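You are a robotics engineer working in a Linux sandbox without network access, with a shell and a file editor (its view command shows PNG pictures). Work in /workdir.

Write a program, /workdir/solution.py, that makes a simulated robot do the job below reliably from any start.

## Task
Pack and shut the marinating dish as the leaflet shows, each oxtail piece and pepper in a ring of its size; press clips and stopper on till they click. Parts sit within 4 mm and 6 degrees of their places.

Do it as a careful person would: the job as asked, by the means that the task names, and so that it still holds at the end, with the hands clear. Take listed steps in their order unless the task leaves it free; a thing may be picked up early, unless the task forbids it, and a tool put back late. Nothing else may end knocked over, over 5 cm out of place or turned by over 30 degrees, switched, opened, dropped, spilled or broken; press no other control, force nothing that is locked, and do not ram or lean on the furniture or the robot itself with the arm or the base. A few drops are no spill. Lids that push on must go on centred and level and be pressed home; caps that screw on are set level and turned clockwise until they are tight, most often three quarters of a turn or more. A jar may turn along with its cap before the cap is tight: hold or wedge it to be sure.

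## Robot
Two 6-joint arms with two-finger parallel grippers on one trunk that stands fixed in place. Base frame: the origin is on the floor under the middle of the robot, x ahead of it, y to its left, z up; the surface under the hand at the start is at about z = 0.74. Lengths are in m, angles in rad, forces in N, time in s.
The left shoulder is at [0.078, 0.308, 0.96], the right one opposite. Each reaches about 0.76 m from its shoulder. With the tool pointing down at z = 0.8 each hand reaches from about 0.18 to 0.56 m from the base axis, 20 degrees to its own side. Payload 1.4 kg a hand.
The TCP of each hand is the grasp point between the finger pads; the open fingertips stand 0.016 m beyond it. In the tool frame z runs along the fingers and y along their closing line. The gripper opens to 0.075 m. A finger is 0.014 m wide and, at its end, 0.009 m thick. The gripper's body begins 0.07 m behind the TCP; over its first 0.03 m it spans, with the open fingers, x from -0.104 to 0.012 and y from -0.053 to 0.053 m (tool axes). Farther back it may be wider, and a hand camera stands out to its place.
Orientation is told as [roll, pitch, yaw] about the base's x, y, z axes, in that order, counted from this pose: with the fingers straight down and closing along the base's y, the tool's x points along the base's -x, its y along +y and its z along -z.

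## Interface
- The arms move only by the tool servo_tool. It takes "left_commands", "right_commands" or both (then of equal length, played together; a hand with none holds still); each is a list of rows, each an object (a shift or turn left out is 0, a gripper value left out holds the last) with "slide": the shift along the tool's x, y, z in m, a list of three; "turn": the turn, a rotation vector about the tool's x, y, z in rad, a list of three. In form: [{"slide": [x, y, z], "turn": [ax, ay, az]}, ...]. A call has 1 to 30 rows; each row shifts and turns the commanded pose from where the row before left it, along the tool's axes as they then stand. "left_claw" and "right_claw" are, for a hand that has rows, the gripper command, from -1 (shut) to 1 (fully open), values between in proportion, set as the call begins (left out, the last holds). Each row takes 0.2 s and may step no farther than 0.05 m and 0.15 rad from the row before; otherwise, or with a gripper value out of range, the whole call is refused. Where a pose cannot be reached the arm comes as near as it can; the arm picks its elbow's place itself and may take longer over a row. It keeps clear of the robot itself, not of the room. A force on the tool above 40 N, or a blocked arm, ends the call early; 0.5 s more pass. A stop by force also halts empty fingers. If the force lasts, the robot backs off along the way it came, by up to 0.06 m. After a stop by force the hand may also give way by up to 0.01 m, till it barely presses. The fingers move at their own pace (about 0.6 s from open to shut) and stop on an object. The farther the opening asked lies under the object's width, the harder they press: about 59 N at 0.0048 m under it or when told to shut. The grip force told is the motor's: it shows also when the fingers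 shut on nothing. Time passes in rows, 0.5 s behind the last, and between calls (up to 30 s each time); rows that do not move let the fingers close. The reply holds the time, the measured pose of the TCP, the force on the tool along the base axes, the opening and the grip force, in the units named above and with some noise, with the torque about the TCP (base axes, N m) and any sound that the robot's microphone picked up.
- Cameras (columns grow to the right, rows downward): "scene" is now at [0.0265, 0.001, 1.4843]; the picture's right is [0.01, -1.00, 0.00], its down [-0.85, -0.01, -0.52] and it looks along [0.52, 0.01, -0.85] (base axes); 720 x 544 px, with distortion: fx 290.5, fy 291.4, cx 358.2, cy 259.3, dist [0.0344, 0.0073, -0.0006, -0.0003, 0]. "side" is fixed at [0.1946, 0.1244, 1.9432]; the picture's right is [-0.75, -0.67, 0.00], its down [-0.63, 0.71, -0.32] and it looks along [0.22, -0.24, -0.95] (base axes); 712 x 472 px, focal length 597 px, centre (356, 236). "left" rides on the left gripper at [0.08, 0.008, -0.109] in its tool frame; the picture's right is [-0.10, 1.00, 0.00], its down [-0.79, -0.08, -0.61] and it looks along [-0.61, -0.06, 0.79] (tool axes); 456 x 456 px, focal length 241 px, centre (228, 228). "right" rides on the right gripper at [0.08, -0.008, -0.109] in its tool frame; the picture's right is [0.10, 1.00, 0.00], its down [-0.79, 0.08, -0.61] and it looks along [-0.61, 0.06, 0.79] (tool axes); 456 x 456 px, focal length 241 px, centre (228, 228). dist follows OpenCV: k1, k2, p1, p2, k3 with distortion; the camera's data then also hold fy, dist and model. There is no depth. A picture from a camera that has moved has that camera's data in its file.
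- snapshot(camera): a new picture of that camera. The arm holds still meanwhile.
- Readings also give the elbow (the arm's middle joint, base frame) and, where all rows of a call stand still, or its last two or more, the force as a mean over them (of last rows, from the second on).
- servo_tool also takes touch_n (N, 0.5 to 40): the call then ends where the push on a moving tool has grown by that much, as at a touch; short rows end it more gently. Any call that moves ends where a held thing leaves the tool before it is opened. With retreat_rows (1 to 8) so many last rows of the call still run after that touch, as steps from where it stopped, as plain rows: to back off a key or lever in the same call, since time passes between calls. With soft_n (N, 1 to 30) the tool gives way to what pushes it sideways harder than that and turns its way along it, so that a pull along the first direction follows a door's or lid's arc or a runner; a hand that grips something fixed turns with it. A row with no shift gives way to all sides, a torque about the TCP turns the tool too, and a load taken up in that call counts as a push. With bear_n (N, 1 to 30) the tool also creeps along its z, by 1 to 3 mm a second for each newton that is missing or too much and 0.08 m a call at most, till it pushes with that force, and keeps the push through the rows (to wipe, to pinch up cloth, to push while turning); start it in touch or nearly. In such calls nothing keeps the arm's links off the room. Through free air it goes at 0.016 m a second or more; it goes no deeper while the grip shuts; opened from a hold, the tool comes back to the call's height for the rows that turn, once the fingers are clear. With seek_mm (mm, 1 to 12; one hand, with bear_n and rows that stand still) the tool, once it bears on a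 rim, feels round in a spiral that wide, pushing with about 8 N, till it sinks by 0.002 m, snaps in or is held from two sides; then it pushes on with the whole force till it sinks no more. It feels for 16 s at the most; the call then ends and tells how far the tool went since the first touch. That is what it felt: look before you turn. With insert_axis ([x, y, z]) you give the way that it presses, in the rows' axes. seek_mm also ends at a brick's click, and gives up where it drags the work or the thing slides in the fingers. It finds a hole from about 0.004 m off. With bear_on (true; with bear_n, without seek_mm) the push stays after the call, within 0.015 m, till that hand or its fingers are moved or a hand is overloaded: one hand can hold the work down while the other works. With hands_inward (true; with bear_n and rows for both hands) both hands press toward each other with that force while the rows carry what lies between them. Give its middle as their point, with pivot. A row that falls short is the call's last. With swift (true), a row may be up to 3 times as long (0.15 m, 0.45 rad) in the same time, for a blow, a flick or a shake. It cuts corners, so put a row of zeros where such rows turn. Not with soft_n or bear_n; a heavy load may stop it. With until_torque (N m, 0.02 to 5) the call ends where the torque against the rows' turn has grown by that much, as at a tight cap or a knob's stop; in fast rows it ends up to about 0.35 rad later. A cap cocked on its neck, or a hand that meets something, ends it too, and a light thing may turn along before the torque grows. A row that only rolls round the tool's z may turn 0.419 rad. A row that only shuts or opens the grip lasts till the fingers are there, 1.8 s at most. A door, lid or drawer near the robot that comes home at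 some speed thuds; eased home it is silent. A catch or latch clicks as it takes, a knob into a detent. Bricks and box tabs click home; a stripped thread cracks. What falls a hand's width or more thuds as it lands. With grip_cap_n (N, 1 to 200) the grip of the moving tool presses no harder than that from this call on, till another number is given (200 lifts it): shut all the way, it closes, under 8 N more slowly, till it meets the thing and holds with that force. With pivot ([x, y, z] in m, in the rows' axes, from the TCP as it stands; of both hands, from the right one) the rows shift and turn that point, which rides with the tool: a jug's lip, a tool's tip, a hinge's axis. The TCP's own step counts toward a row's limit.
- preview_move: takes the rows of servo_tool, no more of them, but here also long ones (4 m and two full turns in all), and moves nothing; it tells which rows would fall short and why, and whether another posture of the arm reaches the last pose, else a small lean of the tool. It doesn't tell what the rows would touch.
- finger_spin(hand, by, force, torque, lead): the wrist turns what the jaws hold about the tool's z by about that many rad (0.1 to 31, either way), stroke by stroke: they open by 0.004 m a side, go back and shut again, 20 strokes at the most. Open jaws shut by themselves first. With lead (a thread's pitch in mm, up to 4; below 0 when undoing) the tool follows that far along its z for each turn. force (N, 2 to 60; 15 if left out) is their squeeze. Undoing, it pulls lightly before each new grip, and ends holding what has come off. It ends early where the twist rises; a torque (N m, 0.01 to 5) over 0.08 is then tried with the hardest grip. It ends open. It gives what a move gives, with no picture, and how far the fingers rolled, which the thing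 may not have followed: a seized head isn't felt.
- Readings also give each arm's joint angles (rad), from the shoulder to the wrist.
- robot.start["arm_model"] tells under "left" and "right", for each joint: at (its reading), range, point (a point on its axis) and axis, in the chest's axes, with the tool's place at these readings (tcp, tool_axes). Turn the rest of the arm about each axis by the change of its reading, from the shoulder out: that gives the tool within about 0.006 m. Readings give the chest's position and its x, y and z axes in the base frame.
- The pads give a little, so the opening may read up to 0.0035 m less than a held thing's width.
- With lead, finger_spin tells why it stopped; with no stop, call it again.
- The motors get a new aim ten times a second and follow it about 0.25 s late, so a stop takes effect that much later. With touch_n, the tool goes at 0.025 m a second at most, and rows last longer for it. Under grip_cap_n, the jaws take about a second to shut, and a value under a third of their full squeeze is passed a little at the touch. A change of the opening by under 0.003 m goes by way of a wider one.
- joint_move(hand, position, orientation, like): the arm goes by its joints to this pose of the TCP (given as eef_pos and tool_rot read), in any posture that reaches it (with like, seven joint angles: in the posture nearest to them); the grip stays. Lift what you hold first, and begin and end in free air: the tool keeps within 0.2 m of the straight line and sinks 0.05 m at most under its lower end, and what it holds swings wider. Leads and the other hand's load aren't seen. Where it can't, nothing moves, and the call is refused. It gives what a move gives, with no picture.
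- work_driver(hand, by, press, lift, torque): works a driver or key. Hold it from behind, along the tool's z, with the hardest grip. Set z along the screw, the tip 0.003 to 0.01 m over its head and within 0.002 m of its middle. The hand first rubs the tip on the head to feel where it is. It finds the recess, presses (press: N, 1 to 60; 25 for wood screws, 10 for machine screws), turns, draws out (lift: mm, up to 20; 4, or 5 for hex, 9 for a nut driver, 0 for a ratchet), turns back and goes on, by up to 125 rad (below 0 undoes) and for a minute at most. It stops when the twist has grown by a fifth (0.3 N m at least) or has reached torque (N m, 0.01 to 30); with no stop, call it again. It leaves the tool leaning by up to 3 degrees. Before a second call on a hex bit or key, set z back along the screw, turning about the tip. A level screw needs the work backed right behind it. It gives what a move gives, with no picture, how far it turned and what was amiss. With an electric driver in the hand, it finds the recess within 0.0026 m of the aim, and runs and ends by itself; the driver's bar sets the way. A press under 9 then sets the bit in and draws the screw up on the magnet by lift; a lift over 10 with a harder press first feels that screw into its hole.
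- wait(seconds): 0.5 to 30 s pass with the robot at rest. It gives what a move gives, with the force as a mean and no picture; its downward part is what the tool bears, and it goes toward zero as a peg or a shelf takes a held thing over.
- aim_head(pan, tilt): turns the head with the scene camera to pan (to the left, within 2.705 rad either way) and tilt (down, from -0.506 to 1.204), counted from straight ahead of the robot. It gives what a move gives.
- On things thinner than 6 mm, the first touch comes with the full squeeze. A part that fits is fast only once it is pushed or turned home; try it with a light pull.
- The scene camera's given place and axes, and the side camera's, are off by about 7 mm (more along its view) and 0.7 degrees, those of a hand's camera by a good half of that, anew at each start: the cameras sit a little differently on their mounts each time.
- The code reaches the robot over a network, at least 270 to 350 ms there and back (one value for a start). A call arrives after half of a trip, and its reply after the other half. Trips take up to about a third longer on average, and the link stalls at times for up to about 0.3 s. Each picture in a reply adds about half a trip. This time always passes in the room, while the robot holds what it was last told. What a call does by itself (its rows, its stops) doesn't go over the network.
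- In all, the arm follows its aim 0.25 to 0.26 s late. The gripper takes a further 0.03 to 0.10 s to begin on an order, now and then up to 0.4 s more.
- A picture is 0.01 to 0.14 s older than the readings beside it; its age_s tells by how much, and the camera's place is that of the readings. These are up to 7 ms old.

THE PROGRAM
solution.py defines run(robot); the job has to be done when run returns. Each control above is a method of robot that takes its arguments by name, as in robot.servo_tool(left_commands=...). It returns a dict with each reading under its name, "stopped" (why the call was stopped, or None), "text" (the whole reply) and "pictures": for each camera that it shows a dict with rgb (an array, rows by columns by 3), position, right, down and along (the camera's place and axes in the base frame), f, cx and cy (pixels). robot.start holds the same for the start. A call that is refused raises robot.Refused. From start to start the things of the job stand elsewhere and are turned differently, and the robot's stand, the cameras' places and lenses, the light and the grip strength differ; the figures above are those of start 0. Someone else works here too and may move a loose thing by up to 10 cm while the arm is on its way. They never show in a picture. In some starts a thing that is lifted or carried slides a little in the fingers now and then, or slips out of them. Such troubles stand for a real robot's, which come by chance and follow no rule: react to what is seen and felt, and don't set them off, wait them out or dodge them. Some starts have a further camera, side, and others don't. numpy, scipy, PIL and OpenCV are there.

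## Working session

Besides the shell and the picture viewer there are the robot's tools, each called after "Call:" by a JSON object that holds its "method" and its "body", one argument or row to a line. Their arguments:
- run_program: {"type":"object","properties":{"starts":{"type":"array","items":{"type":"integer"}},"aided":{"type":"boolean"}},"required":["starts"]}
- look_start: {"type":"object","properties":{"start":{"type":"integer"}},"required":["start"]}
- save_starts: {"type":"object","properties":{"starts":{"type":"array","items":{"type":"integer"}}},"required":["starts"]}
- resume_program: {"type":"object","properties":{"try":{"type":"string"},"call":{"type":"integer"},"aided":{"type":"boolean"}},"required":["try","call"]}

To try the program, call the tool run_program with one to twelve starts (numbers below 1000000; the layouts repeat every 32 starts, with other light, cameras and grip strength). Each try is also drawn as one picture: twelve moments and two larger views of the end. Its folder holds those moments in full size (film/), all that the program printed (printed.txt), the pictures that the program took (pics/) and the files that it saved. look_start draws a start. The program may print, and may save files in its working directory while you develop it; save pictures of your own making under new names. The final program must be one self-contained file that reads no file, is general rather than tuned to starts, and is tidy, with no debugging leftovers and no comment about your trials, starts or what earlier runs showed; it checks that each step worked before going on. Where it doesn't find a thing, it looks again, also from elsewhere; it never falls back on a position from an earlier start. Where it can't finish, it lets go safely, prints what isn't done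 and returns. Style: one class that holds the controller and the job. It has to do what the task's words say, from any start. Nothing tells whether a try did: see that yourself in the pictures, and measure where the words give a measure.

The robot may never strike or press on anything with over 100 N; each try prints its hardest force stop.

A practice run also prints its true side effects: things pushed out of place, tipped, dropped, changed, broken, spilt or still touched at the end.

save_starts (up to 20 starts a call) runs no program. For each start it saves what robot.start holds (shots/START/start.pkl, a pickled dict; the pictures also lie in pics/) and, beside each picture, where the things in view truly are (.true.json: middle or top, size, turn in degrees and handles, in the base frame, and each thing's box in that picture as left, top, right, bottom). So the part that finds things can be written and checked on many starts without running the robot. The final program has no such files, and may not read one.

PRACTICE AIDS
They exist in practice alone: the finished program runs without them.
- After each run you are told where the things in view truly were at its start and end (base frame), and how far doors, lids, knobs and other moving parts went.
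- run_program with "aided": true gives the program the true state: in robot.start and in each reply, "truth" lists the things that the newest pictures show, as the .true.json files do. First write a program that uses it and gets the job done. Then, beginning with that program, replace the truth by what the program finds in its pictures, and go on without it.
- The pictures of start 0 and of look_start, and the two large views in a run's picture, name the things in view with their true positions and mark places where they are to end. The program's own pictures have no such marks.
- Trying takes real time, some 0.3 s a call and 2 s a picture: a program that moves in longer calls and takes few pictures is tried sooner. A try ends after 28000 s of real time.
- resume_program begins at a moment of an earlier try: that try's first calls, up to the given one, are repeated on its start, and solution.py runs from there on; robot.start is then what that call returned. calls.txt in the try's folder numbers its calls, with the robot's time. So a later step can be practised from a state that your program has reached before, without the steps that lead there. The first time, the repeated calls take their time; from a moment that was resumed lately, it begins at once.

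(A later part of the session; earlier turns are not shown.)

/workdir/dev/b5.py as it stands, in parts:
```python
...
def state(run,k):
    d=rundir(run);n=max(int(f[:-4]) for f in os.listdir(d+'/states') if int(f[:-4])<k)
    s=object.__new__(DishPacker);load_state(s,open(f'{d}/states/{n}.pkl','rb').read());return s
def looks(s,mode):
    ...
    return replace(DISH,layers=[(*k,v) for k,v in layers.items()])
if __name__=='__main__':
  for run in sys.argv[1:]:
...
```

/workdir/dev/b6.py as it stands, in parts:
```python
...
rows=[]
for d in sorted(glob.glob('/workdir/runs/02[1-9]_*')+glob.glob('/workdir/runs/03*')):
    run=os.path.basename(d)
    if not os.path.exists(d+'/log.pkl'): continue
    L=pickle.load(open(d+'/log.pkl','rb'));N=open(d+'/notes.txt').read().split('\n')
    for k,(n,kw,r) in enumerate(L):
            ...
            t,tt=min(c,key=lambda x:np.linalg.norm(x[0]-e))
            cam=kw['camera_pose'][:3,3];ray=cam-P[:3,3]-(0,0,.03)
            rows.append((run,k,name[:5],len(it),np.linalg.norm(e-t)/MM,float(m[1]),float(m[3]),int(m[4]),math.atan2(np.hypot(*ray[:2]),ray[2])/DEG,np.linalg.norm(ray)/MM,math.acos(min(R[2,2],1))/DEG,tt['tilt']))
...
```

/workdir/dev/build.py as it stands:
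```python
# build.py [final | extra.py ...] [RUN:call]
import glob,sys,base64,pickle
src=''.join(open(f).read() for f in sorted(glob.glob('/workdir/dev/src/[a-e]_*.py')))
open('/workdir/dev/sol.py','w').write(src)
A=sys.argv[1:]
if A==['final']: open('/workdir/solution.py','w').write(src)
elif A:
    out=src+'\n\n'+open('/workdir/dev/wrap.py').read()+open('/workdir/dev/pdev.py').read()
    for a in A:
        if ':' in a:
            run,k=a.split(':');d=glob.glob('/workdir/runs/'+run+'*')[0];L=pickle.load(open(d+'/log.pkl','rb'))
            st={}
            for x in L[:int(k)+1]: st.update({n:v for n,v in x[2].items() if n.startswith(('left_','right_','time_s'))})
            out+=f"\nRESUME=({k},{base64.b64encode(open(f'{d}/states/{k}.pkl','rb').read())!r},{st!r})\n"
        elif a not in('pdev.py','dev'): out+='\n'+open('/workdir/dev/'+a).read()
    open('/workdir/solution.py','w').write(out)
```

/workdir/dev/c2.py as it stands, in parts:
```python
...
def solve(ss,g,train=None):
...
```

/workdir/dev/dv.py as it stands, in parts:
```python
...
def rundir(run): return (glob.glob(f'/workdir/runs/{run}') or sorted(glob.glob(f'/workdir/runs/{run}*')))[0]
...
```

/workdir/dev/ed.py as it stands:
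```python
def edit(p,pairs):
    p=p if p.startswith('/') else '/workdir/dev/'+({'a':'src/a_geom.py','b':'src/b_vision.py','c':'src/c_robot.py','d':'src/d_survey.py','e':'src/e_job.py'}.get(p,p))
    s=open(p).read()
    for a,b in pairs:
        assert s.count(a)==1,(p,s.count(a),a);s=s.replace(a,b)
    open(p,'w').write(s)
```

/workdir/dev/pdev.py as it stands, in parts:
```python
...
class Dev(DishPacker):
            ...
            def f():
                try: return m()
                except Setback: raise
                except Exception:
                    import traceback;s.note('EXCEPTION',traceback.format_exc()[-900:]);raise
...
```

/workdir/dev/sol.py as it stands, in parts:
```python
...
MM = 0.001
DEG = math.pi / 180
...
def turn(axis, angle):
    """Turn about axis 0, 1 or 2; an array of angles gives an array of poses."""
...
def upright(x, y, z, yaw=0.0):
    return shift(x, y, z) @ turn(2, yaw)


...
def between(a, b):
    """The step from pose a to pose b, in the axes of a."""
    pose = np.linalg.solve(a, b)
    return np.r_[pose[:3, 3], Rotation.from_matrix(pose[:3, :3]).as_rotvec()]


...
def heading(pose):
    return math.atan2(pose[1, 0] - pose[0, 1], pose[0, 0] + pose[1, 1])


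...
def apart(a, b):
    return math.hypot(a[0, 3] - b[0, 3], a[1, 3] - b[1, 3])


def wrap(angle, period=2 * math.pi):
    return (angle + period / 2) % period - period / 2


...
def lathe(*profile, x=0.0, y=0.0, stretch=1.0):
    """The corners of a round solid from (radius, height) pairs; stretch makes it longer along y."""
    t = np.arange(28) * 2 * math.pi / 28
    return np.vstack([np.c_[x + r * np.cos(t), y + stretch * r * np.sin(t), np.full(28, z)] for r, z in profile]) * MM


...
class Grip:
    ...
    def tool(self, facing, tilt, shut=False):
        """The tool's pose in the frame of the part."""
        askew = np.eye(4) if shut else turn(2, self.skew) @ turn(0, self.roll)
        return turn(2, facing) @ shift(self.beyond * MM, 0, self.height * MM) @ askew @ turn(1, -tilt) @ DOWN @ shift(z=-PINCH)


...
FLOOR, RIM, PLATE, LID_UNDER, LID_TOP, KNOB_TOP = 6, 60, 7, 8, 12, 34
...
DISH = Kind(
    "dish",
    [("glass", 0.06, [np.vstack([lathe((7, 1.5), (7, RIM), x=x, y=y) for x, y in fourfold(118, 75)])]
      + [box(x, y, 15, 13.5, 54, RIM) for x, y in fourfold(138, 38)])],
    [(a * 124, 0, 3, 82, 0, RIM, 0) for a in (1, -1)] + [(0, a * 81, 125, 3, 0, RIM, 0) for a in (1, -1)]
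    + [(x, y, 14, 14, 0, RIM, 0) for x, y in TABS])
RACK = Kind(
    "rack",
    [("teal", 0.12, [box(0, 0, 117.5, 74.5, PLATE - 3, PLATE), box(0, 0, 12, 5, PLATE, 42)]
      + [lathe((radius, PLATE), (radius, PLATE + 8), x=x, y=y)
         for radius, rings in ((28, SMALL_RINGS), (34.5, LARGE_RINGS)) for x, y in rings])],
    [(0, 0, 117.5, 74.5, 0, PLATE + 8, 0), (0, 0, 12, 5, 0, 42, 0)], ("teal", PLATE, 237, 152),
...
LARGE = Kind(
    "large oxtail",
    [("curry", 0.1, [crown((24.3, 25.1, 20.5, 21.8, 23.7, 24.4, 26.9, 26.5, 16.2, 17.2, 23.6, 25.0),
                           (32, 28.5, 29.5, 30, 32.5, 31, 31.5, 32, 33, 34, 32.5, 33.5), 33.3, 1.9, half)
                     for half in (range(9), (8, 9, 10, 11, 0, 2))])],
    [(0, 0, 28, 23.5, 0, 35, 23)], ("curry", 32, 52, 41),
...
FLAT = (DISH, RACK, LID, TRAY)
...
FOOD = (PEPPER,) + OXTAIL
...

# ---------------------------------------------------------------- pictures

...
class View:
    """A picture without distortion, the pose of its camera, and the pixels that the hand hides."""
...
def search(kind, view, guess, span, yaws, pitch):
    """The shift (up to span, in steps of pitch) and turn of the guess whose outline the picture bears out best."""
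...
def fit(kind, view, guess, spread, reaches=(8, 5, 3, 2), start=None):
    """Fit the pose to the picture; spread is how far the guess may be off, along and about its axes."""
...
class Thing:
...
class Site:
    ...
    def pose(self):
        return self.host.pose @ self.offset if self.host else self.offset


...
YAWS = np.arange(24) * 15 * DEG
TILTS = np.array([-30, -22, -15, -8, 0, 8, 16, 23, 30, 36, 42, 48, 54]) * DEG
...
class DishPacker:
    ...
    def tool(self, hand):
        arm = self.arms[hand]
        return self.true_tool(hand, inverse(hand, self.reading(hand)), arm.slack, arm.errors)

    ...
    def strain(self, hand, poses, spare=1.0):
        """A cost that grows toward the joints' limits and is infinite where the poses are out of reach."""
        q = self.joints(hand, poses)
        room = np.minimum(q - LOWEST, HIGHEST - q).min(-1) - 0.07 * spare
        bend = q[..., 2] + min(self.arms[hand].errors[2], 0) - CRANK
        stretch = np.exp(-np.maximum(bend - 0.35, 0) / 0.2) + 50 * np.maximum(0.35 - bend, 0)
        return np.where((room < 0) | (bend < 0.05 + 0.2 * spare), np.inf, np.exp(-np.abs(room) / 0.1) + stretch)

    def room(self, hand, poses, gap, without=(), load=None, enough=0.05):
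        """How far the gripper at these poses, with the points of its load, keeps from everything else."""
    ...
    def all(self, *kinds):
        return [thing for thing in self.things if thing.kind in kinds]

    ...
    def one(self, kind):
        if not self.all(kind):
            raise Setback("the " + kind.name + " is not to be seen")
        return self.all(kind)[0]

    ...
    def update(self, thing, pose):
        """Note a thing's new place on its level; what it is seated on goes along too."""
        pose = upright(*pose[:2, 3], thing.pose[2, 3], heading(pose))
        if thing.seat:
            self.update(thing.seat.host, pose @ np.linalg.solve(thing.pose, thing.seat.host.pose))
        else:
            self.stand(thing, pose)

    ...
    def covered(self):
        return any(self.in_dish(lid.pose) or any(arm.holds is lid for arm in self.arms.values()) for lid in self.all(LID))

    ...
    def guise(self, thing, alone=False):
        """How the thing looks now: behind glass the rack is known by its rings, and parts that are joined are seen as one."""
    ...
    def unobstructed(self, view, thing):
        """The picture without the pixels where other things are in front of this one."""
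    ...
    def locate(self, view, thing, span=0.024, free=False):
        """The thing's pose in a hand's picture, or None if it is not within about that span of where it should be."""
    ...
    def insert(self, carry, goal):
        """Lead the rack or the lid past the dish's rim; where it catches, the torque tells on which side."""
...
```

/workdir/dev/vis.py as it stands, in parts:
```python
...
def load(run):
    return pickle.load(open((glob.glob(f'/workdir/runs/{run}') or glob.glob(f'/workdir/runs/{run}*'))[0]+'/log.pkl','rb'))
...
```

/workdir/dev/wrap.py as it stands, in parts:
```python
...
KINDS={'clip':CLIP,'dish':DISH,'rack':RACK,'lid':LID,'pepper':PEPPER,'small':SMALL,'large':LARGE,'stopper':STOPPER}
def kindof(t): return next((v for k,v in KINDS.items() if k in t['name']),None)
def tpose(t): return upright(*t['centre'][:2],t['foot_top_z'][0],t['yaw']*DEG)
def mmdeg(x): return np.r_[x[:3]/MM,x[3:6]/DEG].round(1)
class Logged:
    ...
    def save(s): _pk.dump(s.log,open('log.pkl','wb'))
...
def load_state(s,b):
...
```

View /workdir/dev/img/m.png

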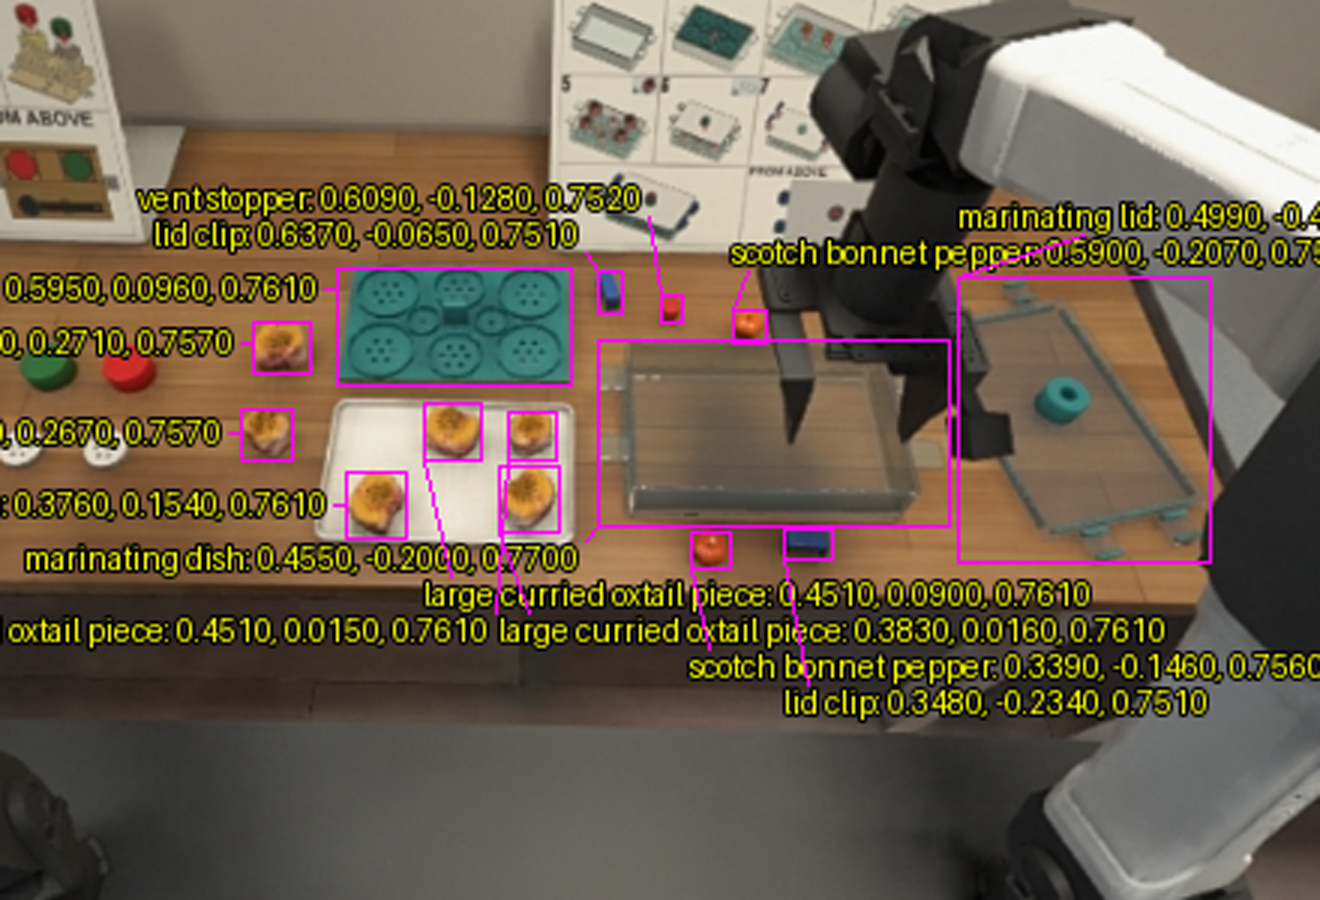

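```bash
cd /workdir/dev; cat > b7.py <<'E'
# cache of views with a seated rack, and a benchmark of rack and food fits on them
from b5 import *
import re
def cache():
    C=[]
    for d in sorted(glob.glob('/workdir/runs/02[4-9]_*')+glob.glob('/workdir/runs/03*')):
        run=os.path.basename(d)
        if not os.path.exists(d+'/log.pkl') or not os.path.exists(d+'/states'): continue
        L=pickle.load(open(d+'/log.pkl','rb'));N=open(d+'/notes.txt').read().split('\n')
        for k,(n,kw,r) in enumerate(L):
            it=kw.get('items',[]) if isinstance(kw,dict) else []
            if len(it)<2 or it[0][0]!='rack' or not r.get('truth') or not any(l.startswith(f'{k} ') and 'sits' in l for l in N): continue
            try: s=state(run,k)
            except ValueError: continue
            if not s.one(RACK).seat: continue
            n=max(int(f[:-4]) for f in os.listdir(d+'/states') if int(f[:-4])<k)
            C.append((run,k,open(f'{d}/states/{n}.pkl','rb').read(),r['pictures'][kw['camera']],kw,r['truth']))
    pickle.dump(C,open('/tmp/b7.pkl','wb'))
def cases():
    for run,k,st,p,kw,truth in pickle.load(open('/tmp/b7.pkl','rb')):
        s=object.__new__(DishPacker);load_state(s,st)
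        v=View(dict(p,rgb=cv2.imdecode(p['rgb'],1)),kw['camera_pose']);v.hidden=np.unpackbits(kw['hidden']).reshape(456,456);v.tool=kw['tool']
        items=[(next(K for K in KINDS.values() if K.name==a),b) for a,b in kw['items']]
        yield run,k,s,v,items,truth
def tr(truth,kind,like):
    T=[tpose(t) for t in truth if kindof(t) is kind]
    return T[0]@turn(2,math.pi*round(wrap(heading(like)-heading(T[0]))/math.pi)) if T else None
def bench(f,show=2.0):
    A=[]
    for run,k,s,v,items,truth in cases():
        rack,dish=s.one(RACK),s.one(DISH);TR,TD=tr(truth,RACK,rack.pose),tr(truth,DISH,dish.pose)
        if TR is None or TD is None: continue
        R=f(s,v)
        if R is None: print(run,k,'NONE');continue
        rel=(np.linalg.solve(dish.pose,rack.pose)-np.linalg.solve(TD,TR))[:2,3]/MM
        for kind,P in items[1:]:
            th=Thing(kind,R@np.linalg.solve(items[0][1],P));loc=np.linalg.solve(R,th.pose);th.pose=R@upright(*loc[:2,3],PLATE*MM,heading(loc))
            P=s.locate(v,th,0.015,free=True)
            if P is None: continue
            e=np.linalg.solve(R,P)[:2,3]
            t,tt=min([(np.linalg.solve(TR,tpose(t))[:2,3],t) for t in truth if kindof(t) in FOOD],key=lambda x:np.linalg.norm(x[0]-e))
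            if tt['tilt']>3: continue
            A.append((len(items),np.linalg.norm(e-t)/MM,np.linalg.norm(rel),*(loc[:2,:2].T@(e-t)/MM),FOOD.index(kind)))
            if A[-1][1]>show or A[-1][2]>show and len(items)==2: print(run,k,kind.name,len(items),'food %.1f rack %.1f'%A[-1][1:3])
    A=np.array(A)
    for n,m in (('single',A[:,0]==2),('inspect',A[:,0]>2)):
        print(n,m.sum(),*(f'{w} med {np.median(A[m,c]):.2f} p90 {np.percentile(A[m,c],90):.2f} max {A[m,c].max():.2f} |' for w,c in (('food',1),('rack',2))))
    for i in range(3): print(FOOD[i].name,'bias',A[A[:,5]==i,3:5].mean(0),'sd',A[A[:,5]==i,3:5].std(0))
if __name__=='__main__': cache()
E
python b7.py; cat > /tmp/t4.py <<'E'
import sys;sys.path.insert(0,'/workdir/dev')
from b7 import *
def split(s,v):
    rack,dish=s.one(RACK),s.one(DISH)
    R=s.locate(v,rack)
    if R is None: return None
    u=s.unobstructed(v,rack);looks=s.guise(rack,alone=True)
    for it in range(2):
        sp=[.004,.004,1e-4,1e-4,1e-4,.02]
        g=search(looks,u,R,0.006,np.arange(-1,2)*DEG,0.0015) if it==0 else R
        a=fit(looks,u,R,sp,(3,2,2),g)
        D=R@np.linalg.solve(rack.pose,dish.pose)
        g=search(DISH,u,D,0.006,np.arange(-1,2)*DEG,0.0015) if it==0 else D
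        b=fit(DISH,u,D,sp,(3,2,2),g)
        rel=np.linalg.solve(b.pose,a.pose)
        dish.pose=rack.pose@np.linalg.inv(upright(*rel[:2,3],FLOOR*MM,heading(rel)))
        R=fit(s.guise(rack),u,rack.pose,[0.01,0.01,0.002,0.01,0.01,0.1],(3,2,2),a.pose).pose
    return R
t=time.time();bench(split);print(time.time()-t)
E
python /tmp/t4.py
```

```text
024_start19 257 large oxtail 2 food 0.9 rack 2.4
024_start19 277 large oxtail 2 food 1.0 rack 3.2
024_start19 293 large oxtail 2 food 1.2 rack 2.1
024_start20 312 large oxtail 2 food 1.9 rack 3.1
024_start20 332 large oxtail 2 food 0.5 rack 3.0
024_start20 344 large oxtail 2 food 0.7 rack 3.6
024_start20 348 small oxtail 9 food 2.5 rack 0.5
024_start9 260 large oxtail 2 food 2.0 rack 2.1
024_start9 306 large oxtail 2 food 1.4 rack 2.4
024_start9 327 large oxtail 2 food 1.1 rack 2.1
024_start9 347 large oxtail 2 food 1.6 rack 3.2
024_start9 367 large oxtail 2 food 1.1 rack 2.4
024_start9 410 large oxtail 2 food 1.4 rack 2.4
024_start9 422 large oxtail 2 food 1.1 rack 2.5
024_start9 429 pepper 2 food 1.2 rack 3.0
028_start24 500 large oxtail 2 food 1.3 rack 2.3
028_start24 596 pepper 9 food 2.4 rack 0.9
028_start24 596 small oxtail 9 food 3.2 rack 0.9
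028_start25 522 large oxtail 9 food 2.1 rack 0.8
029_start10 320 large oxtail 2 food 4.0 rack 4.0
029_start10 359 large oxtail 2 food 2.0 rack 2.3
029_start10 459 large oxtail 2 food 1.6 rack 2.9
single 111 food med 0.78 p90 1.59 max 4.04 | rack med 0.94 p90 2.38 max 3.99 |
inspect 55 food med 1.04 p90 1.91 max 3.24 | rack med 0.55 p90 0.86 max 0.86 |
pepper bias [-0.139 -0.126] sd [0.567 0.629]
small oxtail bias [0.494 0.227] sd [0.807 0.603]
large oxtail bias [ 0.076 -0.159] sd [0.98  0.782]
200.35141563415527
```

```bash
cd /workdir/dev; cat > /tmp/t5.py <<'E'
import sys;sys.path.insert(0,'/workdir/dev')
from b7 import *
mode=sys.argv[1]
def alone(s,v):
    rack,dish=s.one(RACK),s.one(DISH)
    R=s.locate(v,rack)
    if R is None: return None
    u=s.unobstructed(v,rack);looks=s.guise(rack,alone=True)
    level=upright(*R[:2,3],rack.pose[2,3],heading(R))
    g=search(looks,u,level,0.0075,np.arange(-1,2)*DEG,0.0015)
    sp={'a':[.01,.01,.002,.01,.01,.05],'b':[.01,.01,.001,.003,.003,.05]}[mode]
    return fit(looks,u,level,sp,(4,3,2,2),g).pose
t=time.time();bench(alone,99);print(time.time()-t)
E
python /tmp/t5.py a & python /tmp/t5.py b > /tmp/b.txt; wait; cat /tmp/b.txt
```

```text
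single 111 food med 0.77 p90 1.80 max 2.51 | rack med 1.75 p90 3.79 max 4.48 |
inspect 55 food med 0.99 p90 2.02 max 3.50 | rack med 2.39 p90 3.79 max 3.79 |
pepper bias [-0.104 -0.126] sd [0.576 0.602]
small oxtail bias [0.569 0.283] sd [0.735 0.65 ]
large oxtail bias [ 0.2   -0.187] sd [1.136 0.737]
141.39647364616394
single 111 food med 0.81 p90 1.71 max 2.87 | rack med 1.75 p90 3.79 max 4.48 |
inspect 55 food med 0.86 p90 1.90 max 3.22 | rack med 2.39 p90 3.79 max 3.79 |
pepper bias [-0.115 -0.117] sd [0.545 0.577]
small oxtail bias [0.565 0.328] sd [0.686 0.57 ]
large oxtail bias [ 0.188 -0.123] sd [1.045 0.714]
141.8780198097229
```

```bash
cd /workdir/dev; cat > /tmp/t6.py <<'E'
import sys;sys.path.insert(0,'/workdir/dev')
from b7 import *
def alone(s,v):
    rack,dish=s.one(RACK),s.one(DISH)
    R=s.locate(v,rack)
    if R is None: return None
    u=s.unobstructed(v,rack);looks=s.guise(rack,alone=True)
    level=upright(*R[:2,3],rack.pose[2,3],heading(R))
    g=search(looks,u,level,0.0075,np.arange(-1,2)*DEG,0.0015)
    return fit(looks,u,level,[.01,.01,.0015,.005,.005,.05],(4,3,2,2),g).pose
rows=[]
for i,(run,k,s,v,items,truth) in enumerate(cases()):
    if i%2!=int(sys.argv[1]) or not any(K is LARGE for K,_ in items): continue
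    rack=s.one(RACK);TR=tr(truth,RACK,rack.pose);R=alone(s,v)
    for kind,P in items[1:]:
        if kind is not LARGE: continue
        loc=np.linalg.solve(items[0][1],P);th=Thing(kind,R@upright(*loc[:2,3],PLATE*MM,heading(loc)))
        P=s.locate(v,th,0.015,free=True)
        if P is None: continue
        E=np.linalg.solve(R,P)
        T,tt=min([(np.linalg.solve(TR,tpose(t)@turn(2,math.pi/2)),t) for t in truth if kindof(t) in FOOD],key=lambda x:apart(x[0],E))
        e=between(T,E);ray=np.linalg.solve(TR@T,v.camera)[:3,3]-(0,0,.03)
        print(run[4:],k,len(items),'err',(e[:2]/MM).round(1),'yaw %.0f'%(wrap(heading(E)-heading(T))/DEG),'ray',(ray[:2]/ray[2]).round(2),'size',tt['size'])
E
(python /tmp/t6.py 0 > /tmp/a.txt & python /tmp/t6.py 1 > /tmp/b.txt; wait); cat /tmp/a.txt /tmp/b.txt | sort -k1,1 -k2,2n | cut -c1-110 | head -90
```

```text
start10 307 2 err [ 1.5 -0.5] yaw -7 ray [-0.42  0.07] size [0.047, 0.056, 0.035]
start10 320 2 err [ 1.2 -0.7] yaw -5 ray [-0.42  0.07] size [0.047, 0.056, 0.035]
start10 333 2 err [ 1.4 -0.4] yaw -6 ray [-0.43  0.07] size [0.047, 0.056, 0.035]
start10 359 2 err [-0.4  0.4] yaw -4 ray [ 0.41 -0.05] size [0.047, 0.056, 0.035]
start10 417 2 err [-1.5  0.1] yaw -4 ray [ 0.42 -0.14] size [0.047, 0.056, 0.035]
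start10 459 2 err [ 0.3 -0. ] yaw -5 ray [-0.26 -0.45] size [0.047, 0.056, 0.035]
start10 512 2 err [-0.4  0.3] yaw -2 ray [ 0.49 -0.03] size [0.047, 0.056, 0.035]
start19 229 2 err [ 0.4 -1. ] yaw -3 ray [-0.42 -0.02] size [0.047, 0.056, 0.035]
start19 257 2 err [-0.2 -0.2] yaw -4 ray [ 0.24 -0.19] size [0.047, 0.056, 0.035]
start19 277 2 err [ 1.8 -0.6] yaw -5 ray [ 0.24 -0.17] size [0.047, 0.056, 0.035]
start19 293 2 err [ 1.3 -1.3] yaw -5 ray [ 0.23 -0.17] size [0.047, 0.056, 0.035]
start19 313 2 err [ 1.4 -0.7] yaw -4 ray [ 0.23 -0.17] size [0.047, 0.056, 0.035]
start19 351 2 err [ 0.6 -0.6] yaw -2 ray [-0.37  0.14] size [0.047, 0.056, 0.035]
start19 379 2 err [-2.1 -0.6] yaw -2 ray [0.47 0.18] size [0.047, 0.056, 0.035]
start19 399 2 err [-2.  -1.4] yaw -3 ray [0.5  0.13] size [0.047, 0.056, 0.035]
start19 415 2 err [-2.  -1.8] yaw -15 ray [0.53 0.14] size [0.047, 0.056, 0.035]
start19 438 2 err [-2.9 -0.5] yaw -6 ray [ 0.15 -0.03] size [0.047, 0.056, 0.035]
start19 459 2 err [0.4 0.1] yaw -5 ray [0.2 0. ] size [0.047, 0.056, 0.035]
start19 461 9 err [ 0.8 -1. ] yaw -3 ray [ 0.14 -0.35] size [0.047, 0.056, 0.035]
start19 461 9 err [0.2 0.6] yaw -4 ray [-0.05 -0.41] size [0.047, 0.056, 0.035]
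start19 461 9 err [1.1 0. ] yaw -2 ray [-0.6  -0.02] size [0.047, 0.056, 0.035]
start19 461 9 err [1.3 0.3] yaw -6 ray [0.58 0.02] size [0.047, 0.056, 0.035]
start19 508 9 err [ 0.3 -0.2] yaw -2 ray [-0.06 -0.41] size [0.047, 0.056, 0.035]
start19 508 9 err [-1.6 -1.5] yaw -10 ray [0.58 0.02] size [0.047, 0.056, 0.035]
start19 508 9 err [0.3 1.6] yaw 6 ray [ 0.15 -0.35] size [0.047, 0.056, 0.035]
start19 508 9 err [1.5 0.6] yaw -2 ray [-0.61 -0.01] size [0.047, 0.056, 0.035]
start20 225 2 err [-1.6 -0. ] yaw -4 ray [ 0.54 -0.08] size [0.047, 0.056, 0.035]
start20 248 2 err [-0.6  1. ] yaw -4 ray [ 0.25 -0.04] size [0.047, 0.056, 0.035]
start20 270 2 err [ 2.  -0.4] yaw -4 ray [-0.38  0.2 ] size [0.047, 0.056, 0.035]
start20 312 2 err [1.9 0.2] yaw -6 ray [-0.42 -0.14] size [0.047, 0.056, 0.035]
start20 332 2 err [ 1.7 -0.8] yaw -6 ray [-0.42 -0.13] size [0.047, 0.056, 0.035]
start20 344 2 err [ 2.  -0.1] yaw -3 ray [-0.42 -0.13] size [0.047, 0.056, 0.035]
start20 348 9 err [ 0.6 -0.4] yaw 3 ray [-0.57  0.74] size [0.047, 0.056, 0.035]
start20 348 9 err [-0.7  0.3] yaw -3 ray [ 0.83 -0.15] size [0.047, 0.056, 0.035]
start20 348 9 err [-1.2 -0.4] yaw -1 ray [0.2  0.51] size [0.047, 0.056, 0.035]
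start20 348 9 err [0.7 0.3] yaw -6 ray [-0.01 -0.67] size [0.047, 0.056, 0.035]
start24 351 2 err [-0.3 -0.1] yaw -4 ray [0.03 0.04] size [0.047, 0.056, 0.035]
start24 367 2 err [0.5 0.4] yaw -3 ray [0.04 0.06] size [0.047, 0.056, 0.035]
start24 408 2 err [-1.6  0.5] yaw -4 ray [ 0.31 -0.1 ] size [0.047, 0.056, 0.035]
start24 485 2 err [0.4 1. ] yaw -5 ray [-0.03 -0.45] size [0.047, 0.056, 0.035]
start24 500 2 err [0.8 0.9] yaw -1 ray [-0.02 -0.46] size [0.047, 0.056, 0.035]
start24 547 2 err [ 1.1 -0. ] yaw -4 ray [0.29 0.25] size [0.047, 0.056, 0.035]
start24 560 2 err [ 0.8 -0.3] yaw -6 ray [0.32 0.24] size [0.047, 0.056, 0.035]
start24 576 2 err [0.1 0.3] yaw -5 ray [0.32 0.24] size [0.047, 0.056, 0.035]
start24 592 2 err [ 0.7 -0.6] yaw -6 ray [0.33 0.22] size [0.047, 0.056, 0.035]
start24 596 9 err [ 0.2 -0.7] yaw -2 ray [-0.14  0.76] size [0.047, 0.056, 0.035]
start24 596 9 err [ 0.8 -0.6] yaw -5 ray [-0.18  0.12] size [0.047, 0.056, 0.035]
start24 596 9 err [-1.9  0.4] yaw -1 ray [ 0.8  -0.49] size [0.047, 0.056, 0.035]
start24 596 9 err [1.6 0.9] yaw -3 ray [-0.38 -0.4 ] size [0.047, 0.056, 0.035]
start24 604 2 err [ 0.7 -0.3] yaw -5 ray [0.04 0.05] size [0.047, 0.056, 0.035]
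start25 368 2 err [ 0.2 -0. ] yaw -4 ray [ 0.49 -0.06] size [0.047, 0.056, 0.035]
start25 422 2 err [ 0.3 -1.2] yaw -2 ray [-0.48  0.11] size [0.047, 0.056, 0.035]
start25 481 2 err [-0.5 -0.5] yaw -6 ray [ 0.35 -0.07] size [0.047, 0.056, 0.035]
start25 520 2 err [-0.  -2.2] yaw -2 ray [-0.14  0.3 ] size [0.047, 0.056, 0.035]
start25 522 9 err [ 0.3 -2.1] yaw 7 ray [-0.5   0.83] size [0.047, 0.056, 0.035]
start25 522 9 err [-0.4 -0.3] yaw -5 ray [ 0.21 -0.16] size [0.047, 0.056, 0.035]
start25 522 9 err [-0.9  0.3] yaw -2 ray [ 0.6  -0.13] size [0.047, 0.056, 0.035]
start25 522 9 err [1.7 0.1] yaw -4 ray [-0.74 -0.31] size [0.047, 0.056, 0.035]
start7 333 2 err [ 1.4 -1. ] yaw -5 ray [-0.4   0.07] size [0.047, 0.056, 0.035]
start7 381 2 err [ 0.4 -0.3] yaw -3 ray [0.47 0.08] size [0.047, 0.056, 0.035]
start7 394 2 err [-0.1 -0.5] yaw -4 ray [0.47 0.09] size [0.047, 0.056, 0.035]
start7 451 2 err [0.  0.4] yaw -6 ray [ 0.31 -0.34] size [0.047, 0.056, 0.035]
start7 466 2 err [0.5 0.5] yaw -6 ray [ 0.34 -0.36] size [0.047, 0.056, 0.035]
start7 514 2 err [-1.2 -0.8] yaw -5 ray [0.38 0.15] size [0.047, 0.056, 0.035]
start7 528 2 err [-1.1 -0. ] yaw -4 ray [0.38 0.15] size [0.047, 0.056, 0.035]
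start7 530 9 err [-0.1 -1.3] yaw -3 ray [0.03 0.39] size [0.047, 0.056, 0.035]
start7 530 9 err [-0.2 -0.2] yaw 6 ray [0.14 0.58] size [0.047, 0.056, 0.035]
start7 530 9 err [-0.5  0.3] yaw -4 ray [0.42 0.03] size [0.047, 0.056, 0.035]
start7 530 9 err [-0.9 -0.2] yaw 9 ray [ 0.32 -0.52] size [0.047, 0.056, 0.035]
start9 260 2 err [1.6 0. ] yaw -4 ray [-0.34  0.15] size [0.047, 0.056, 0.035]
start9 306 2 err [-0.4 -0.8] yaw -5 ray [0.46 0.02] size [0.047, 0.056, 0.035]
start9 327 2 err [-0.1  0.2] yaw -7 ray [-0.25  0.19] size [0.047, 0.056, 0.035]
start9 347 2 err [-1.4  0.7] yaw 6 ray [-0.26  0.16] size [0.047, 0.056, 0.035]
start9 367 2 err [-0.6 -0.2] yaw -4 ray [-0.25  0.14] size [0.047, 0.056, 0.035]
start9 387 2 err [-1.4  0.1] yaw -4 ray [-0.25  0.14] size [0.047, 0.056, 0.035]
start9 410 2 err [ 2.1 -0.4] yaw -7 ray [-0.33  0.11] size [0.047, 0.056, 0.035]
start9 422 2 err [ 1.8 -0. ] yaw -4 ray [-0.34  0.12] size [0.047, 0.056, 0.035]
start9 425 9 err [ 0.3 -0.2] yaw -4 ray [0.37 0.04] size [0.047, 0.056, 0.035]
start9 425 9 err [-0.9  1.5] yaw 5 ray [0.67 0.09] size [0.047, 0.056, 0.035]
start9 425 9 err [0.5 0.3] yaw -4 ray [-0.17  0.04] size [0.047, 0.056, 0.035]
start9 425 9 err [1.  0.4] yaw -5 ray [ 0.02 -0.59] size [0.047, 0.056, 0.035]
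start9 433 2 err [ 0.  -0.5] yaw -4 ray [0.05 0.03] size [0.047, 0.056, 0.035]
```

```bash
cd /workdir/dev; cat > /tmp/t6.py <<'E'
import sys;sys.path.insert(0,'/workdir/dev')
from b7 import *
def alone(s,v):
    rack,dish=s.one(RACK),s.one(DISH)
    R=s.locate(v,rack)
    if R is None: return None
    u=s.unobstructed(v,rack);looks=s.guise(rack,alone=True)
    level=upright(*R[:2,3],rack.pose[2,3],heading(R))
    g=search(looks,u,level,0.0075,np.arange(-1,2)*DEG,0.0015)
    return fit(looks,u,level,[.01,.01,.0015,.005,.005,.05],(4,3,2,2),g)
rows=[]
for i,(run,k,s,v,items,truth) in enumerate(cases()):
    if i%2!=int(sys.argv[1]): continue
    rack=s.one(RACK);TR=tr(truth,RACK,rack.pose);S=alone(s,v);R=S.pose
    for kind,P in items[1:]:
        loc=np.linalg.solve(items[0][1],P);th=Thing(kind,R@upright(*loc[:2,3],PLATE*MM,heading(loc)))
        P=s.locate(v,th,0.015,free=True)
        if P is None: continue
        E=np.linalg.solve(R,P)
        T,tt=min([(np.linalg.solve(TR,tpose(t)@turn(2,math.pi/2)),t) for t in truth if kindof(t) in FOOD],key=lambda x:apart(x[0],E))
        e=between(T,E);ray=np.linalg.solve(TR@T,v.camera)[:3,3]-(0,0,.03)
        if tt['tilt']<3: rows.append((FOOD.index(kind),len(items),*e[:2]/MM,*ray[:2]/ray[2],S.holes,(R[2,3]-rack.pose[2,3])/MM,e[5]/DEG))
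np.save(f'/tmp/r{sys.argv[1]}.npy',rows)
E
(python /tmp/t6.py 0 & python /tmp/t6.py 1; wait); python - <<'E'
import numpy as np
np.set_printoptions(precision=2,suppress=True)
A=np.vstack([np.load(f'/tmp/r{i}.npy') for i in (0,1)])
for k in range(3):
  for name,m in (('all',A[:,0]==k),('holes>5',(A[:,0]==k)&(A[:,6]>5)),('holes<=5',(A[:,0]==k)&(A[:,6]<=5))):
    B=A[m];out=[]
    for c in (0,1):
        X=np.c_[np.ones(len(B)),B[:,4+c]];w=np.linalg.lstsq(X,B[:,2+c],rcond=None)[0];out+=[w,(B[:,2+c]-X@w).std().round(2)]
    print(k,name,len(B),*out,'dz',B[:,7].mean().round(1),'yaw',np.median(B[:,8]).round(1))
E
```

```text
0 all 45 [ 0.1  -0.17] 0.61 [ 0.06 -0.38] 0.52 dz -0.0 yaw 10.5
0 holes>5 28 [0.06 0.07] 0.52 [ 0.11 -0.13] 0.54 dz 0.5 yaw 10.0
0 holes<=5 17 [ 0.19 -0.34] 0.72 [ 0.15 -1.05] 0.44 dz -1.0 yaw 10.5
1 all 40 [ 0.41 -1.19] 0.64 [ 0.47 -1.78] 0.47 dz -0.3 yaw -2.7
1 holes>5 22 [0.37 0.32] 0.48 [ 0.39 -1.37] 0.51 dz 0.5 yaw -3.0
1 holes<=5 18 [ 0.49 -1.73] 0.66 [ 0.59 -2.  ] 0.39 dz -1.4 yaw -1.9
2 all 81 [ 0.3  -1.76] 0.85 [-0.19 -1.1 ] 0.64 dz -0.3 yaw -3.7
2 holes>5 23 [ 0.46 -1.47] 0.81 [-0.35 -0.26] 0.53 dz 0.9 yaw -3.8
2 holes<=5 58 [ 0.24 -1.84] 0.85 [-0.12 -1.18] 0.66 dz -0.8 yaw -3.6
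```

```bash
cd /workdir/dev; grep -n -A22 "^PINCH\|^FINGER" src/a_geom.py | head -60; python - <<'E'
from b5 import *
for run,k in (('029_start7',531),('028_start25',523),('028_start24',597)):
    s=state(run,k);L=pickle.load(open(rundir(run)+'/log.pkl','rb'));st={}
    for x in L[:k]: st.update({n:v for n,v in x[2].items() if n.startswith(('left_','right_','time_s'))})
    s.state=st;rack=s.one(RACK)
    for g in (Grip((0,12),10,31),Grip((0,12),10,36),Grip((0,12),10,39),Grip((6,18),24,36),Grip((6,18),24,39)):
        for f in g.turns:
            P=rack.pose@g.tool(YAWS[f],TILTS[2:8])
            ok=np.isfinite(s.strain('right',P))
            if ok.any(): print(run,g.width,g.height,f,ok*1,(s.room('right',P,(g.width+8)*MM,[rack])/MM).round(1))
E
```

```text
137:FINGER = np.array([(x, y, z) for z, fin, back, thick in ((16, -7, 7, 9), (-24, -37, 9, 14), (-54, -104, 12, 17))
138-                   for x in (fin, back) for y in (0, thick)]) * MM     # as the camera sees it, level by level
139-WIDEST = 0.075
140:PINCH = 0.010       # how far beyond the TCP the pads hold a part
141-
142-
143-@dataclass
144-class Block:
145-    """An obstacle: a box about the origin of its pose, with rounded upright edges."""
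146-    pose: np.ndarray
147-    half: np.ndarray
148-    corner: float = 0.0
149-
150-    def distance(self, points):
151-        over = np.abs((points - self.pose[:3, 3]) @ self.pose[:3, :3]) - self.half
152-        x, y, z = over[..., 0] + self.corner, over[..., 1] + self.corner, over[..., 2]
153-        flat = np.hypot(np.maximum(x, 0), np.maximum(y, 0)) + np.minimum(np.maximum(x, y), 0) - self.corner
154-        return np.hypot(np.maximum(flat, 0), np.maximum(z, 0)) + np.minimum(np.maximum(flat, z), 0)
155-
156-
157-def clearance(points, blocks, enough):
158-    """For each row of points, the least distance to the table and to the blocks, as far as it is under enough."""
159-    cloud = points.reshape(-1, 3)
160-    x, y, z = np.ascontiguousarray(cloud.T)
161-    least = np.minimum(z - TABLE, enough)
162-    low, high = np.array([x.min(), y.min(), z.min()]), np.array([x.max(), y.max(), z.max()])
029_start7 10 31 0 [1 1 1 1 1 1] [-6.9 -7.  -2.5  1.   3.2  3.1]
029_start7 10 31 12 [1 1 1 1 1 1] [-6.7 -6.8 -2.5  1.   3.2  3.1]
029_start7 10 36 0 [1 1 1 1 1 1] [-6.5 -2.3  2.5  3.2  3.2  3.3]
029_start7 10 36 12 [1 1 1 1 1 1] [-6.5 -2.3  2.5  3.2  3.2  3.1]
029_start7 10 39 0 [1 1 1 1 1 1] [-3.5  0.7  3.7  3.6  3.6  3.6]
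029_start7 10 39 12 [1 1 1 1 1 1] [-3.5  0.7  3.7  3.6  3.6  3.5]
029_start7 24 36 18 [1 1 1 1 1 1] [-5.1 -5.1 -5.1 -5.1 -5.1 -5.1]
029_start7 24 39 18 [1 1 1 1 1 1] [-5.1 -5.1 -5.1 -5.1 -5.1 -5.1]
028_start25 10 31 0 [1 1 1 1 1 1] [-7.1 -7.2 -2.5  1.   4.3  4.2]
028_start25 10 31 12 [1 1 1 1 1 1] [-6.7 -6.7 -2.5  1.   4.3  4.2]
028_start25 10 36 0 [1 1 1 1 1 1] [-6.5 -2.3  2.5  4.3  4.3  4.2]
028_start25 10 36 12 [1 1 1 1 1 1] [-6.5 -2.3  2.5  4.3  4.3  4.4]
028_start25 10 39 0 [1 1 1 1 1 1] [-3.5  0.7  4.8  4.7  4.6  4.5]
028_start25 10 39 12 [1 1 1 1 1 1] [-3.5  0.7  4.8  4.7  4.7  4.7]
028_start25 24 36 18 [1 1 1 1 1 1] [-4.2 -4.2 -4.2 -4.1 -4.2 -4.2]
028_start25 24 39 18 [1 1 1 1 1 1] [-4.2 -4.2 -4.2 -4.1 -4.2 -4.2]
028_start24 10 31 0 [1 1 1 1 1 1] [-6.  -6.  -2.5  1.1  3.   3. ]
028_start24 10 31 12 [1 0 0 0 0 0] [-6.8 -6.9 -2.5  1.   3.   3. ]
028_start24 10 36 0 [1 1 1 1 1 1] [-6.  -2.3  2.5  3.   3.   3. ]
028_start24 10 36 12 [1 0 0 0 0 0] [-6.5 -2.3  2.5  3.   3.   3. ]
028_start24 10 39 0 [1 1 1 1 1 1] [-3.5  0.7  3.5  3.5  3.5  3.5]
028_start24 10 39 12 [1 0 0 0 0 0] [-3.5  0.7  3.5  3.5  3.5  3.5]
028_start24 24 36 18 [1 1 1 1 1 1] [-4.8 -4.8 -4.8 -4.8 -4.8 -4.8]
028_start24 24 39 18 [1 1 1 1 1 1] [-4.8 -4.8 -4.8 -4.8 -4.8 -4.8]
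```

```bash
cd /workdir/runs; python - <<'E'
import re,glob
for d in sorted(glob.glob('02[6-9]_*')):
    N=open(d+'/notes.txt').read().split('\n');kind=None;h=None
    for l in N:
        m=re.search(r'PLAN (\S+) .*?(left|right) (seat|REST).*tilt (\S+)',l)
        if m: kind=(m[1],m[2][0],m[4]) if m[3]=='seat' else None;h=None;out=''
        m=re.search(r'touch \d+ h (\S+)',l)
        if m and kind and kind[0] in('pepper','small','large'): out+=f' h{m[1]}';h=1
        m=re.search(r'aim:.*TRUE\[(\S+) (\S+) (\S+) \S+\] tilt (\d+) EST\[(\S+) (\S+) (\S+)\]',l)
        if m and h: out+=f' T({m[1]},{m[2]},z{m[3][:-2]})E({m[5]},{m[6]})'
        m=re.search(r'(CORRECT|CONFIRM).*TRUE\[(\S+) (\S+) (\S+) \S+\] tilt (\d+)',l)
        if m and h: print(d[4:],l.split()[0],*kind,out[:150],m[1][:4],m[2],m[3],'t'+m[5]);h=None;kind=None
E
```

```text
start10 122 pepper r 0  h2.7 T(0.9,1.0,z1)E(-0.9,-0.5) CORR 0.9 1.0 t0
start10 177 pepper r 30  h3.6 T(-3.3,-2.8,z6)E(-11.8,-6.7) T(-2.8,-1.9,z7)E(-12.3,-7.3) T(-2.8,-1.9,z7)E(-13.1,-8.5) CORR -0.9 -0.7 t0
start10 223 small r 8  h-2.4 T(-3.8,0.2,z0)E(-3.4,0.9) T(-1.3,-1.7,z0)E(-0.7,-0.8) CONF -1.3 -1.7 t0
start10 278 small r 16  h-2.7 T(0.6,-3.6,z0)E(1.4,-2.8) T(-1.0,-0.8,z1)E(1.2,0.7) CONF -1.0 -0.8 t0
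start10 307 large r -8  h-3.5 T(-2.8,4.6,z1)E(-1.5,-0.1) T(-1.8,4.8,z0)E(-0.8,-0.2) CORR -1.6 3.9 t0
start10 359 large r -8  h-0.4 T(-0.1,-2.3,z1)E(0.7,2.6) T(-0.0,-4.5,z1)E(1.1,-0.3) CONF -0.0 -4.5 t0
start10 417 large r 0  h10.4 T(2.5,0.1,z10)E(-1.3,0.2) h3.2 T(3.6,1.8,z5)E(-2.2,3.3) T(6.4,-1.3,z4)E(1.2,-0.1) CORR 4.2 -1.0 t0
start10 459 large r 0  h-1.6 T(-0.6,0.9,z0)E(-1.7,-1.2) T(1.6,0.8,z2)E(0.3,-0.2) CONF 1.6 0.8 t0
start10 512 large r 0  h1.3 T(1.9,-0.8,z4)E(-1.0,1.0) T(2.6,-2.0,z4)E(-0.2,0.3) CORR 2.3 -2.9 t0
start7 153 pepper r 0  h0.1 T(0.3,1.3,z1)E(-0.4,-0.4) CONF 0.3 1.3 t0
start7 205 pepper r 0  h-0.6 T(1.9,0.5,z0)E(0.0,1.9) T(1.9,-1.8,z1)E(-0.2,-0.6) CORR 2.4 -0.9 t0
start7 247 small r 8  h-0.3 T(0.0,0.3,z0)E(0.4,0.9) CORR 0.6 1.0 t0
start7 296 small r 16  h-2.4 T(-3.0,-1.7,z0)E(-3.3,-2.0) T(-0.4,0.7,z1)E(0.4,-1.7) T(-0.6,1.7,z0)E(1.7,1.6) CORR -2.2 -0.6 t0
start7 333 large r -8  h-0.2 T(-0.4,0.5,z0)E(-0.3,0.7) CONF -0.4 0.5 t0
start7 381 large r 0  h0.8 T(0.8,2.3,z4)E(-0.2,-0.8) CORR 0.8 2.3 t0
start7 451 large l 30  h9.7 T(-2.6,1.7,z10)E(0.1,0.8) h0.7 T(-2.0,2.5,z2)E(-3.6,2.6) T(3.3,1.4,z4)E(-0.5,2.6) T(2.4,-1.7,z0)E(1.2,-1.0) CORR 2.4 -1.7 t0
start7 514 large r 0  h0.6 T(2.5,1.0,z1)E(-0.2,-0.1) CORR 2.2 2.9 t0
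```

```bash
cd /workdir/dev; cp -r src src_v6; python - <<'E'
from ed import edit
import numpy as np
t=np.arange(12)*np.pi/6
sm=np.array((17.6, 18.6, 19.2, 14.5, 13.8, 15.2, 20.3, 19.1, 22.9, 18.4, 18.6, 20.3))+.42*np.cos(t)+.45*np.sin(t)
lg=np.array((24.3, 25.1, 20.5, 21.8, 23.7, 24.4, 26.9, 26.5, 16.2, 17.2, 23.6, 25.0))+.3*np.cos(t)-.2*np.sin(t)
f=lambda a:'('+', '.join('%.1f'%v for v in a)+')'
edit('b',[("(17.6, 18.6, 19.2, 14.5, 13.8, 15.2, 20.3, 19.1, 22.9, 18.4, 18.6, 20.3)",f(sm)),
("(24.3, 25.1, 20.5, 21.8, 23.7, 24.4, 26.9, 26.5, 16.2, 17.2, 23.6, 25.0)",f(lg)),
("lathe((radius, PLATE), (radius - 0.6, PLATE + 6.5), x=x, y=y)","lathe((radius, PLATE - 0.5), (radius - 0.6, PLATE + 4.5), x=x, y=y)"),
("""Grip((6, 18), 24, 31, 0.3)), (-30, -15, 15, 30)),""","""Grip((6, 18), 24, 31, 0.3)), (-30, -15, 15, 30)) + (Grip((0, 12), 10, 37, 1.5),),"""),
])
edit('d',[("""        blur = np.sqrt(np.diag(np.linalg.inv(sight.weight + np.diag(np.power(spread, -2.0))))[:2]).max()
        least_seen, most_blur = (0.08, 0.003) if kind in FLAT else (0.5, 0.002)
        return sight.pose if (sight.support > 0.45 or sight.holes > 9) and sight.seen > least_seen and blur < most_blur else None
""","""        if kind in (RACK, DISH) and self.one(RACK).seat and not self.covered():     # the rack has some play in the dish
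            looks, level = self.guise(thing, alone=True), upright(*sight.pose[:2, 3], thing.pose[2, 3], heading(sight.pose))
            start = search(looks, view, level, 0.006, np.arange(-1, 2) * DEG, 0.0015)
            alone = fit(looks, view, level, [0.01, 0.01, 0.0015, 0.005, 0.005, 0.05], (4, 3, 2, 2), start)
            sight = alone if alone.is_clear(kind, spread) else sight
        return sight.pose if sight.is_clear(kind, spread) else None
""")])
edit('b',[("""    contrast: float         # how well the colour falls off across the outline, from -1 to 1
""","""    contrast: float         # how well the colour falls off across the outline, from -1 to 1

    def is_clear(self, kind, spread):
        blur = np.sqrt(np.diag(np.linalg.inv(self.weight + np.diag(np.power(spread, -2.0))))[:2]).max()
        least_seen, most_blur = (0.08, 0.003) if kind in FLAT else (0.5, 0.002)
        return (self.support > 0.45 or self.holes > 9) and self.seen > least_seen and blur < most_blur
""")])
E
python build.py; cat > /tmp/t7.py <<'E'
import sys;sys.path.insert(0,'/workdir/dev')
from b7 import *
rows=[]
for i,(run,k,s,v,items,truth) in enumerate(cases()):
    if i%2!=int(sys.argv[1]): continue
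    rack,dish=s.one(RACK),s.one(DISH);TR,TD=tr(truth,RACK,rack.pose),tr(truth,DISH,dish.pose);R=s.locate(v,rack)
    if len(items)>2:
        D=s.locate(v,dish);print(run,k,'rel',mmdeg(between(D,R)),'true',mmdeg(between(TD,TR)))
    for kind,P in items[1:]:
        loc=np.linalg.solve(items[0][1],P);th=Thing(kind,R@upright(*loc[:2,3],PLATE*MM,heading(loc)))
        P=s.locate(v,th,0.015,free=True)
        if P is None: continue
        E=np.linalg.solve(R,P)
        T,tt=min([(np.linalg.solve(TR,tpose(t)@turn(2,math.pi/2)),t) for t in truth if kindof(t) in FOOD],key=lambda x:apart(x[0],E))
        e=between(T,E);ray=np.linalg.solve(TR@T,v.camera)[:3,3]-(0,0,.03)
        if tt['tilt']<3: rows.append((FOOD.index(kind),len(items),*e[:2]/MM,*ray[:2]/ray[2],sum(not f.seat for f in s.all(*FOOD))*3,(R[2,3]-rack.pose[2,3])/MM,e[5]/DEG))
np.save(f'/tmp/r{sys.argv[1]}.npy',rows)
E
cat > /tmp/t8.py <<'E'
import numpy as np
np.set_printoptions(precision=2,suppress=True)
A=np.vstack([np.load(f'/tmp/r{i}.npy') for i in (0,1)])
for k in range(3):
  for name,m in (('all',A[:,0]==k),('early',(A[:,0]==k)&(A[:,6]>5)),('late',(A[:,0]==k)&(A[:,6]<=5))):
    B=A[m];out=[]
    for c in (0,1):
        X=np.c_[np.ones(len(B)),B[:,4+c]];w=np.linalg.lstsq(X,B[:,2+c],rcond=None)[0];out+=[w,(B[:,2+c]-X@w).std().round(2)]
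    print(k,name,len(B),*out,'dz',B[:,7].mean().round(1))
e=np.hypot(A[:,2],A[:,3]);sl=np.hypot(A[:,4],A[:,5])
for n,m in(('steep',(A[:,1]==2)&(sl<.2)),('slanted',(A[:,1]==2)&(sl>=.2)),('whole',A[:,1]>2)): print(n,m.sum(),np.percentile(e[m],[50,90,100]))
E
(python /tmp/t7.py 0 & python /tmp/t7.py 1; wait); python /tmp/t8.py
```

```text
024_start20 348 rel [ 1.1  0.8  6.9  0.1  0.  -0.5] true [ 0.9  1.1  6.   0.   0.  -0. ]
029_start7 530 rel [ 0.4 -1.3  6.1 -0.1 -0.1 -0.2] true [ 1. -1.  6.  0.  0. -0.]
024_start19 461 rel [  -1.3    0.9    7.1    0.1   -0.2 -179. ] true [  -1.    1.    6.   -0.   -0. -179.]
024_start19 508 rel [  -0.9    0.8    6.1    0.1   -0.3 -179.4] true [  -1.    1.    6.   -0.   -0. -179.]
024_start9 425 rel [ 2.8  1.7  6.4 -0.  -0.1  0.2] true [2.9 2.2 6.  0.  0.  0. ]
028_start24 596 rel [ 0.6  0.3  5.9  0.  -0.   0.2] true [ 0. -0.  6.  0.  0.  0.]
028_start25 522 rel [ 1.7 -2.1  4.8  0.1 -0.   0.4] true [ 2. -2.  6.  0.  0. -0.]
0 all 45 [0.12 0.28] 0.59 [ 0.11 -0.09] 0.52 dz 0.3
0 early 28 [0.06 0.29] 0.51 [ 0.1  -0.04] 0.53 dz 0.8
0 late 17 [0.22 0.28] 0.68 [ 0.2  -0.39] 0.48 dz -0.5
1 all 40 [-0.01 -0.77] 0.58 [ 0.1  -1.13] 0.46 dz -0.0
1 early 22 [-0.08  0.34] 0.51 [ 0.06 -0.82] 0.51 dz 0.7
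1 late 18 [ 0.11 -1.08] 0.56 [ 0.16 -1.24] 0.4 dz -0.9
2 all 81 [-0.03 -0.96] 0.9 [ 0.   -0.45] 0.63 dz -0.0
2 early 37 [-0.19 -0.95] 1.06 [-0.12 -0.65] 0.64 dz 0.5
2 late 44 [ 0.1  -0.97] 0.71 [ 0.1  -0.43] 0.6 dz -0.5
steep 34 [0.59 0.9  1.07]
slanted 77 [0.89 1.82 2.42]
whole 55 [0.79 1.62 2.3 ]
```

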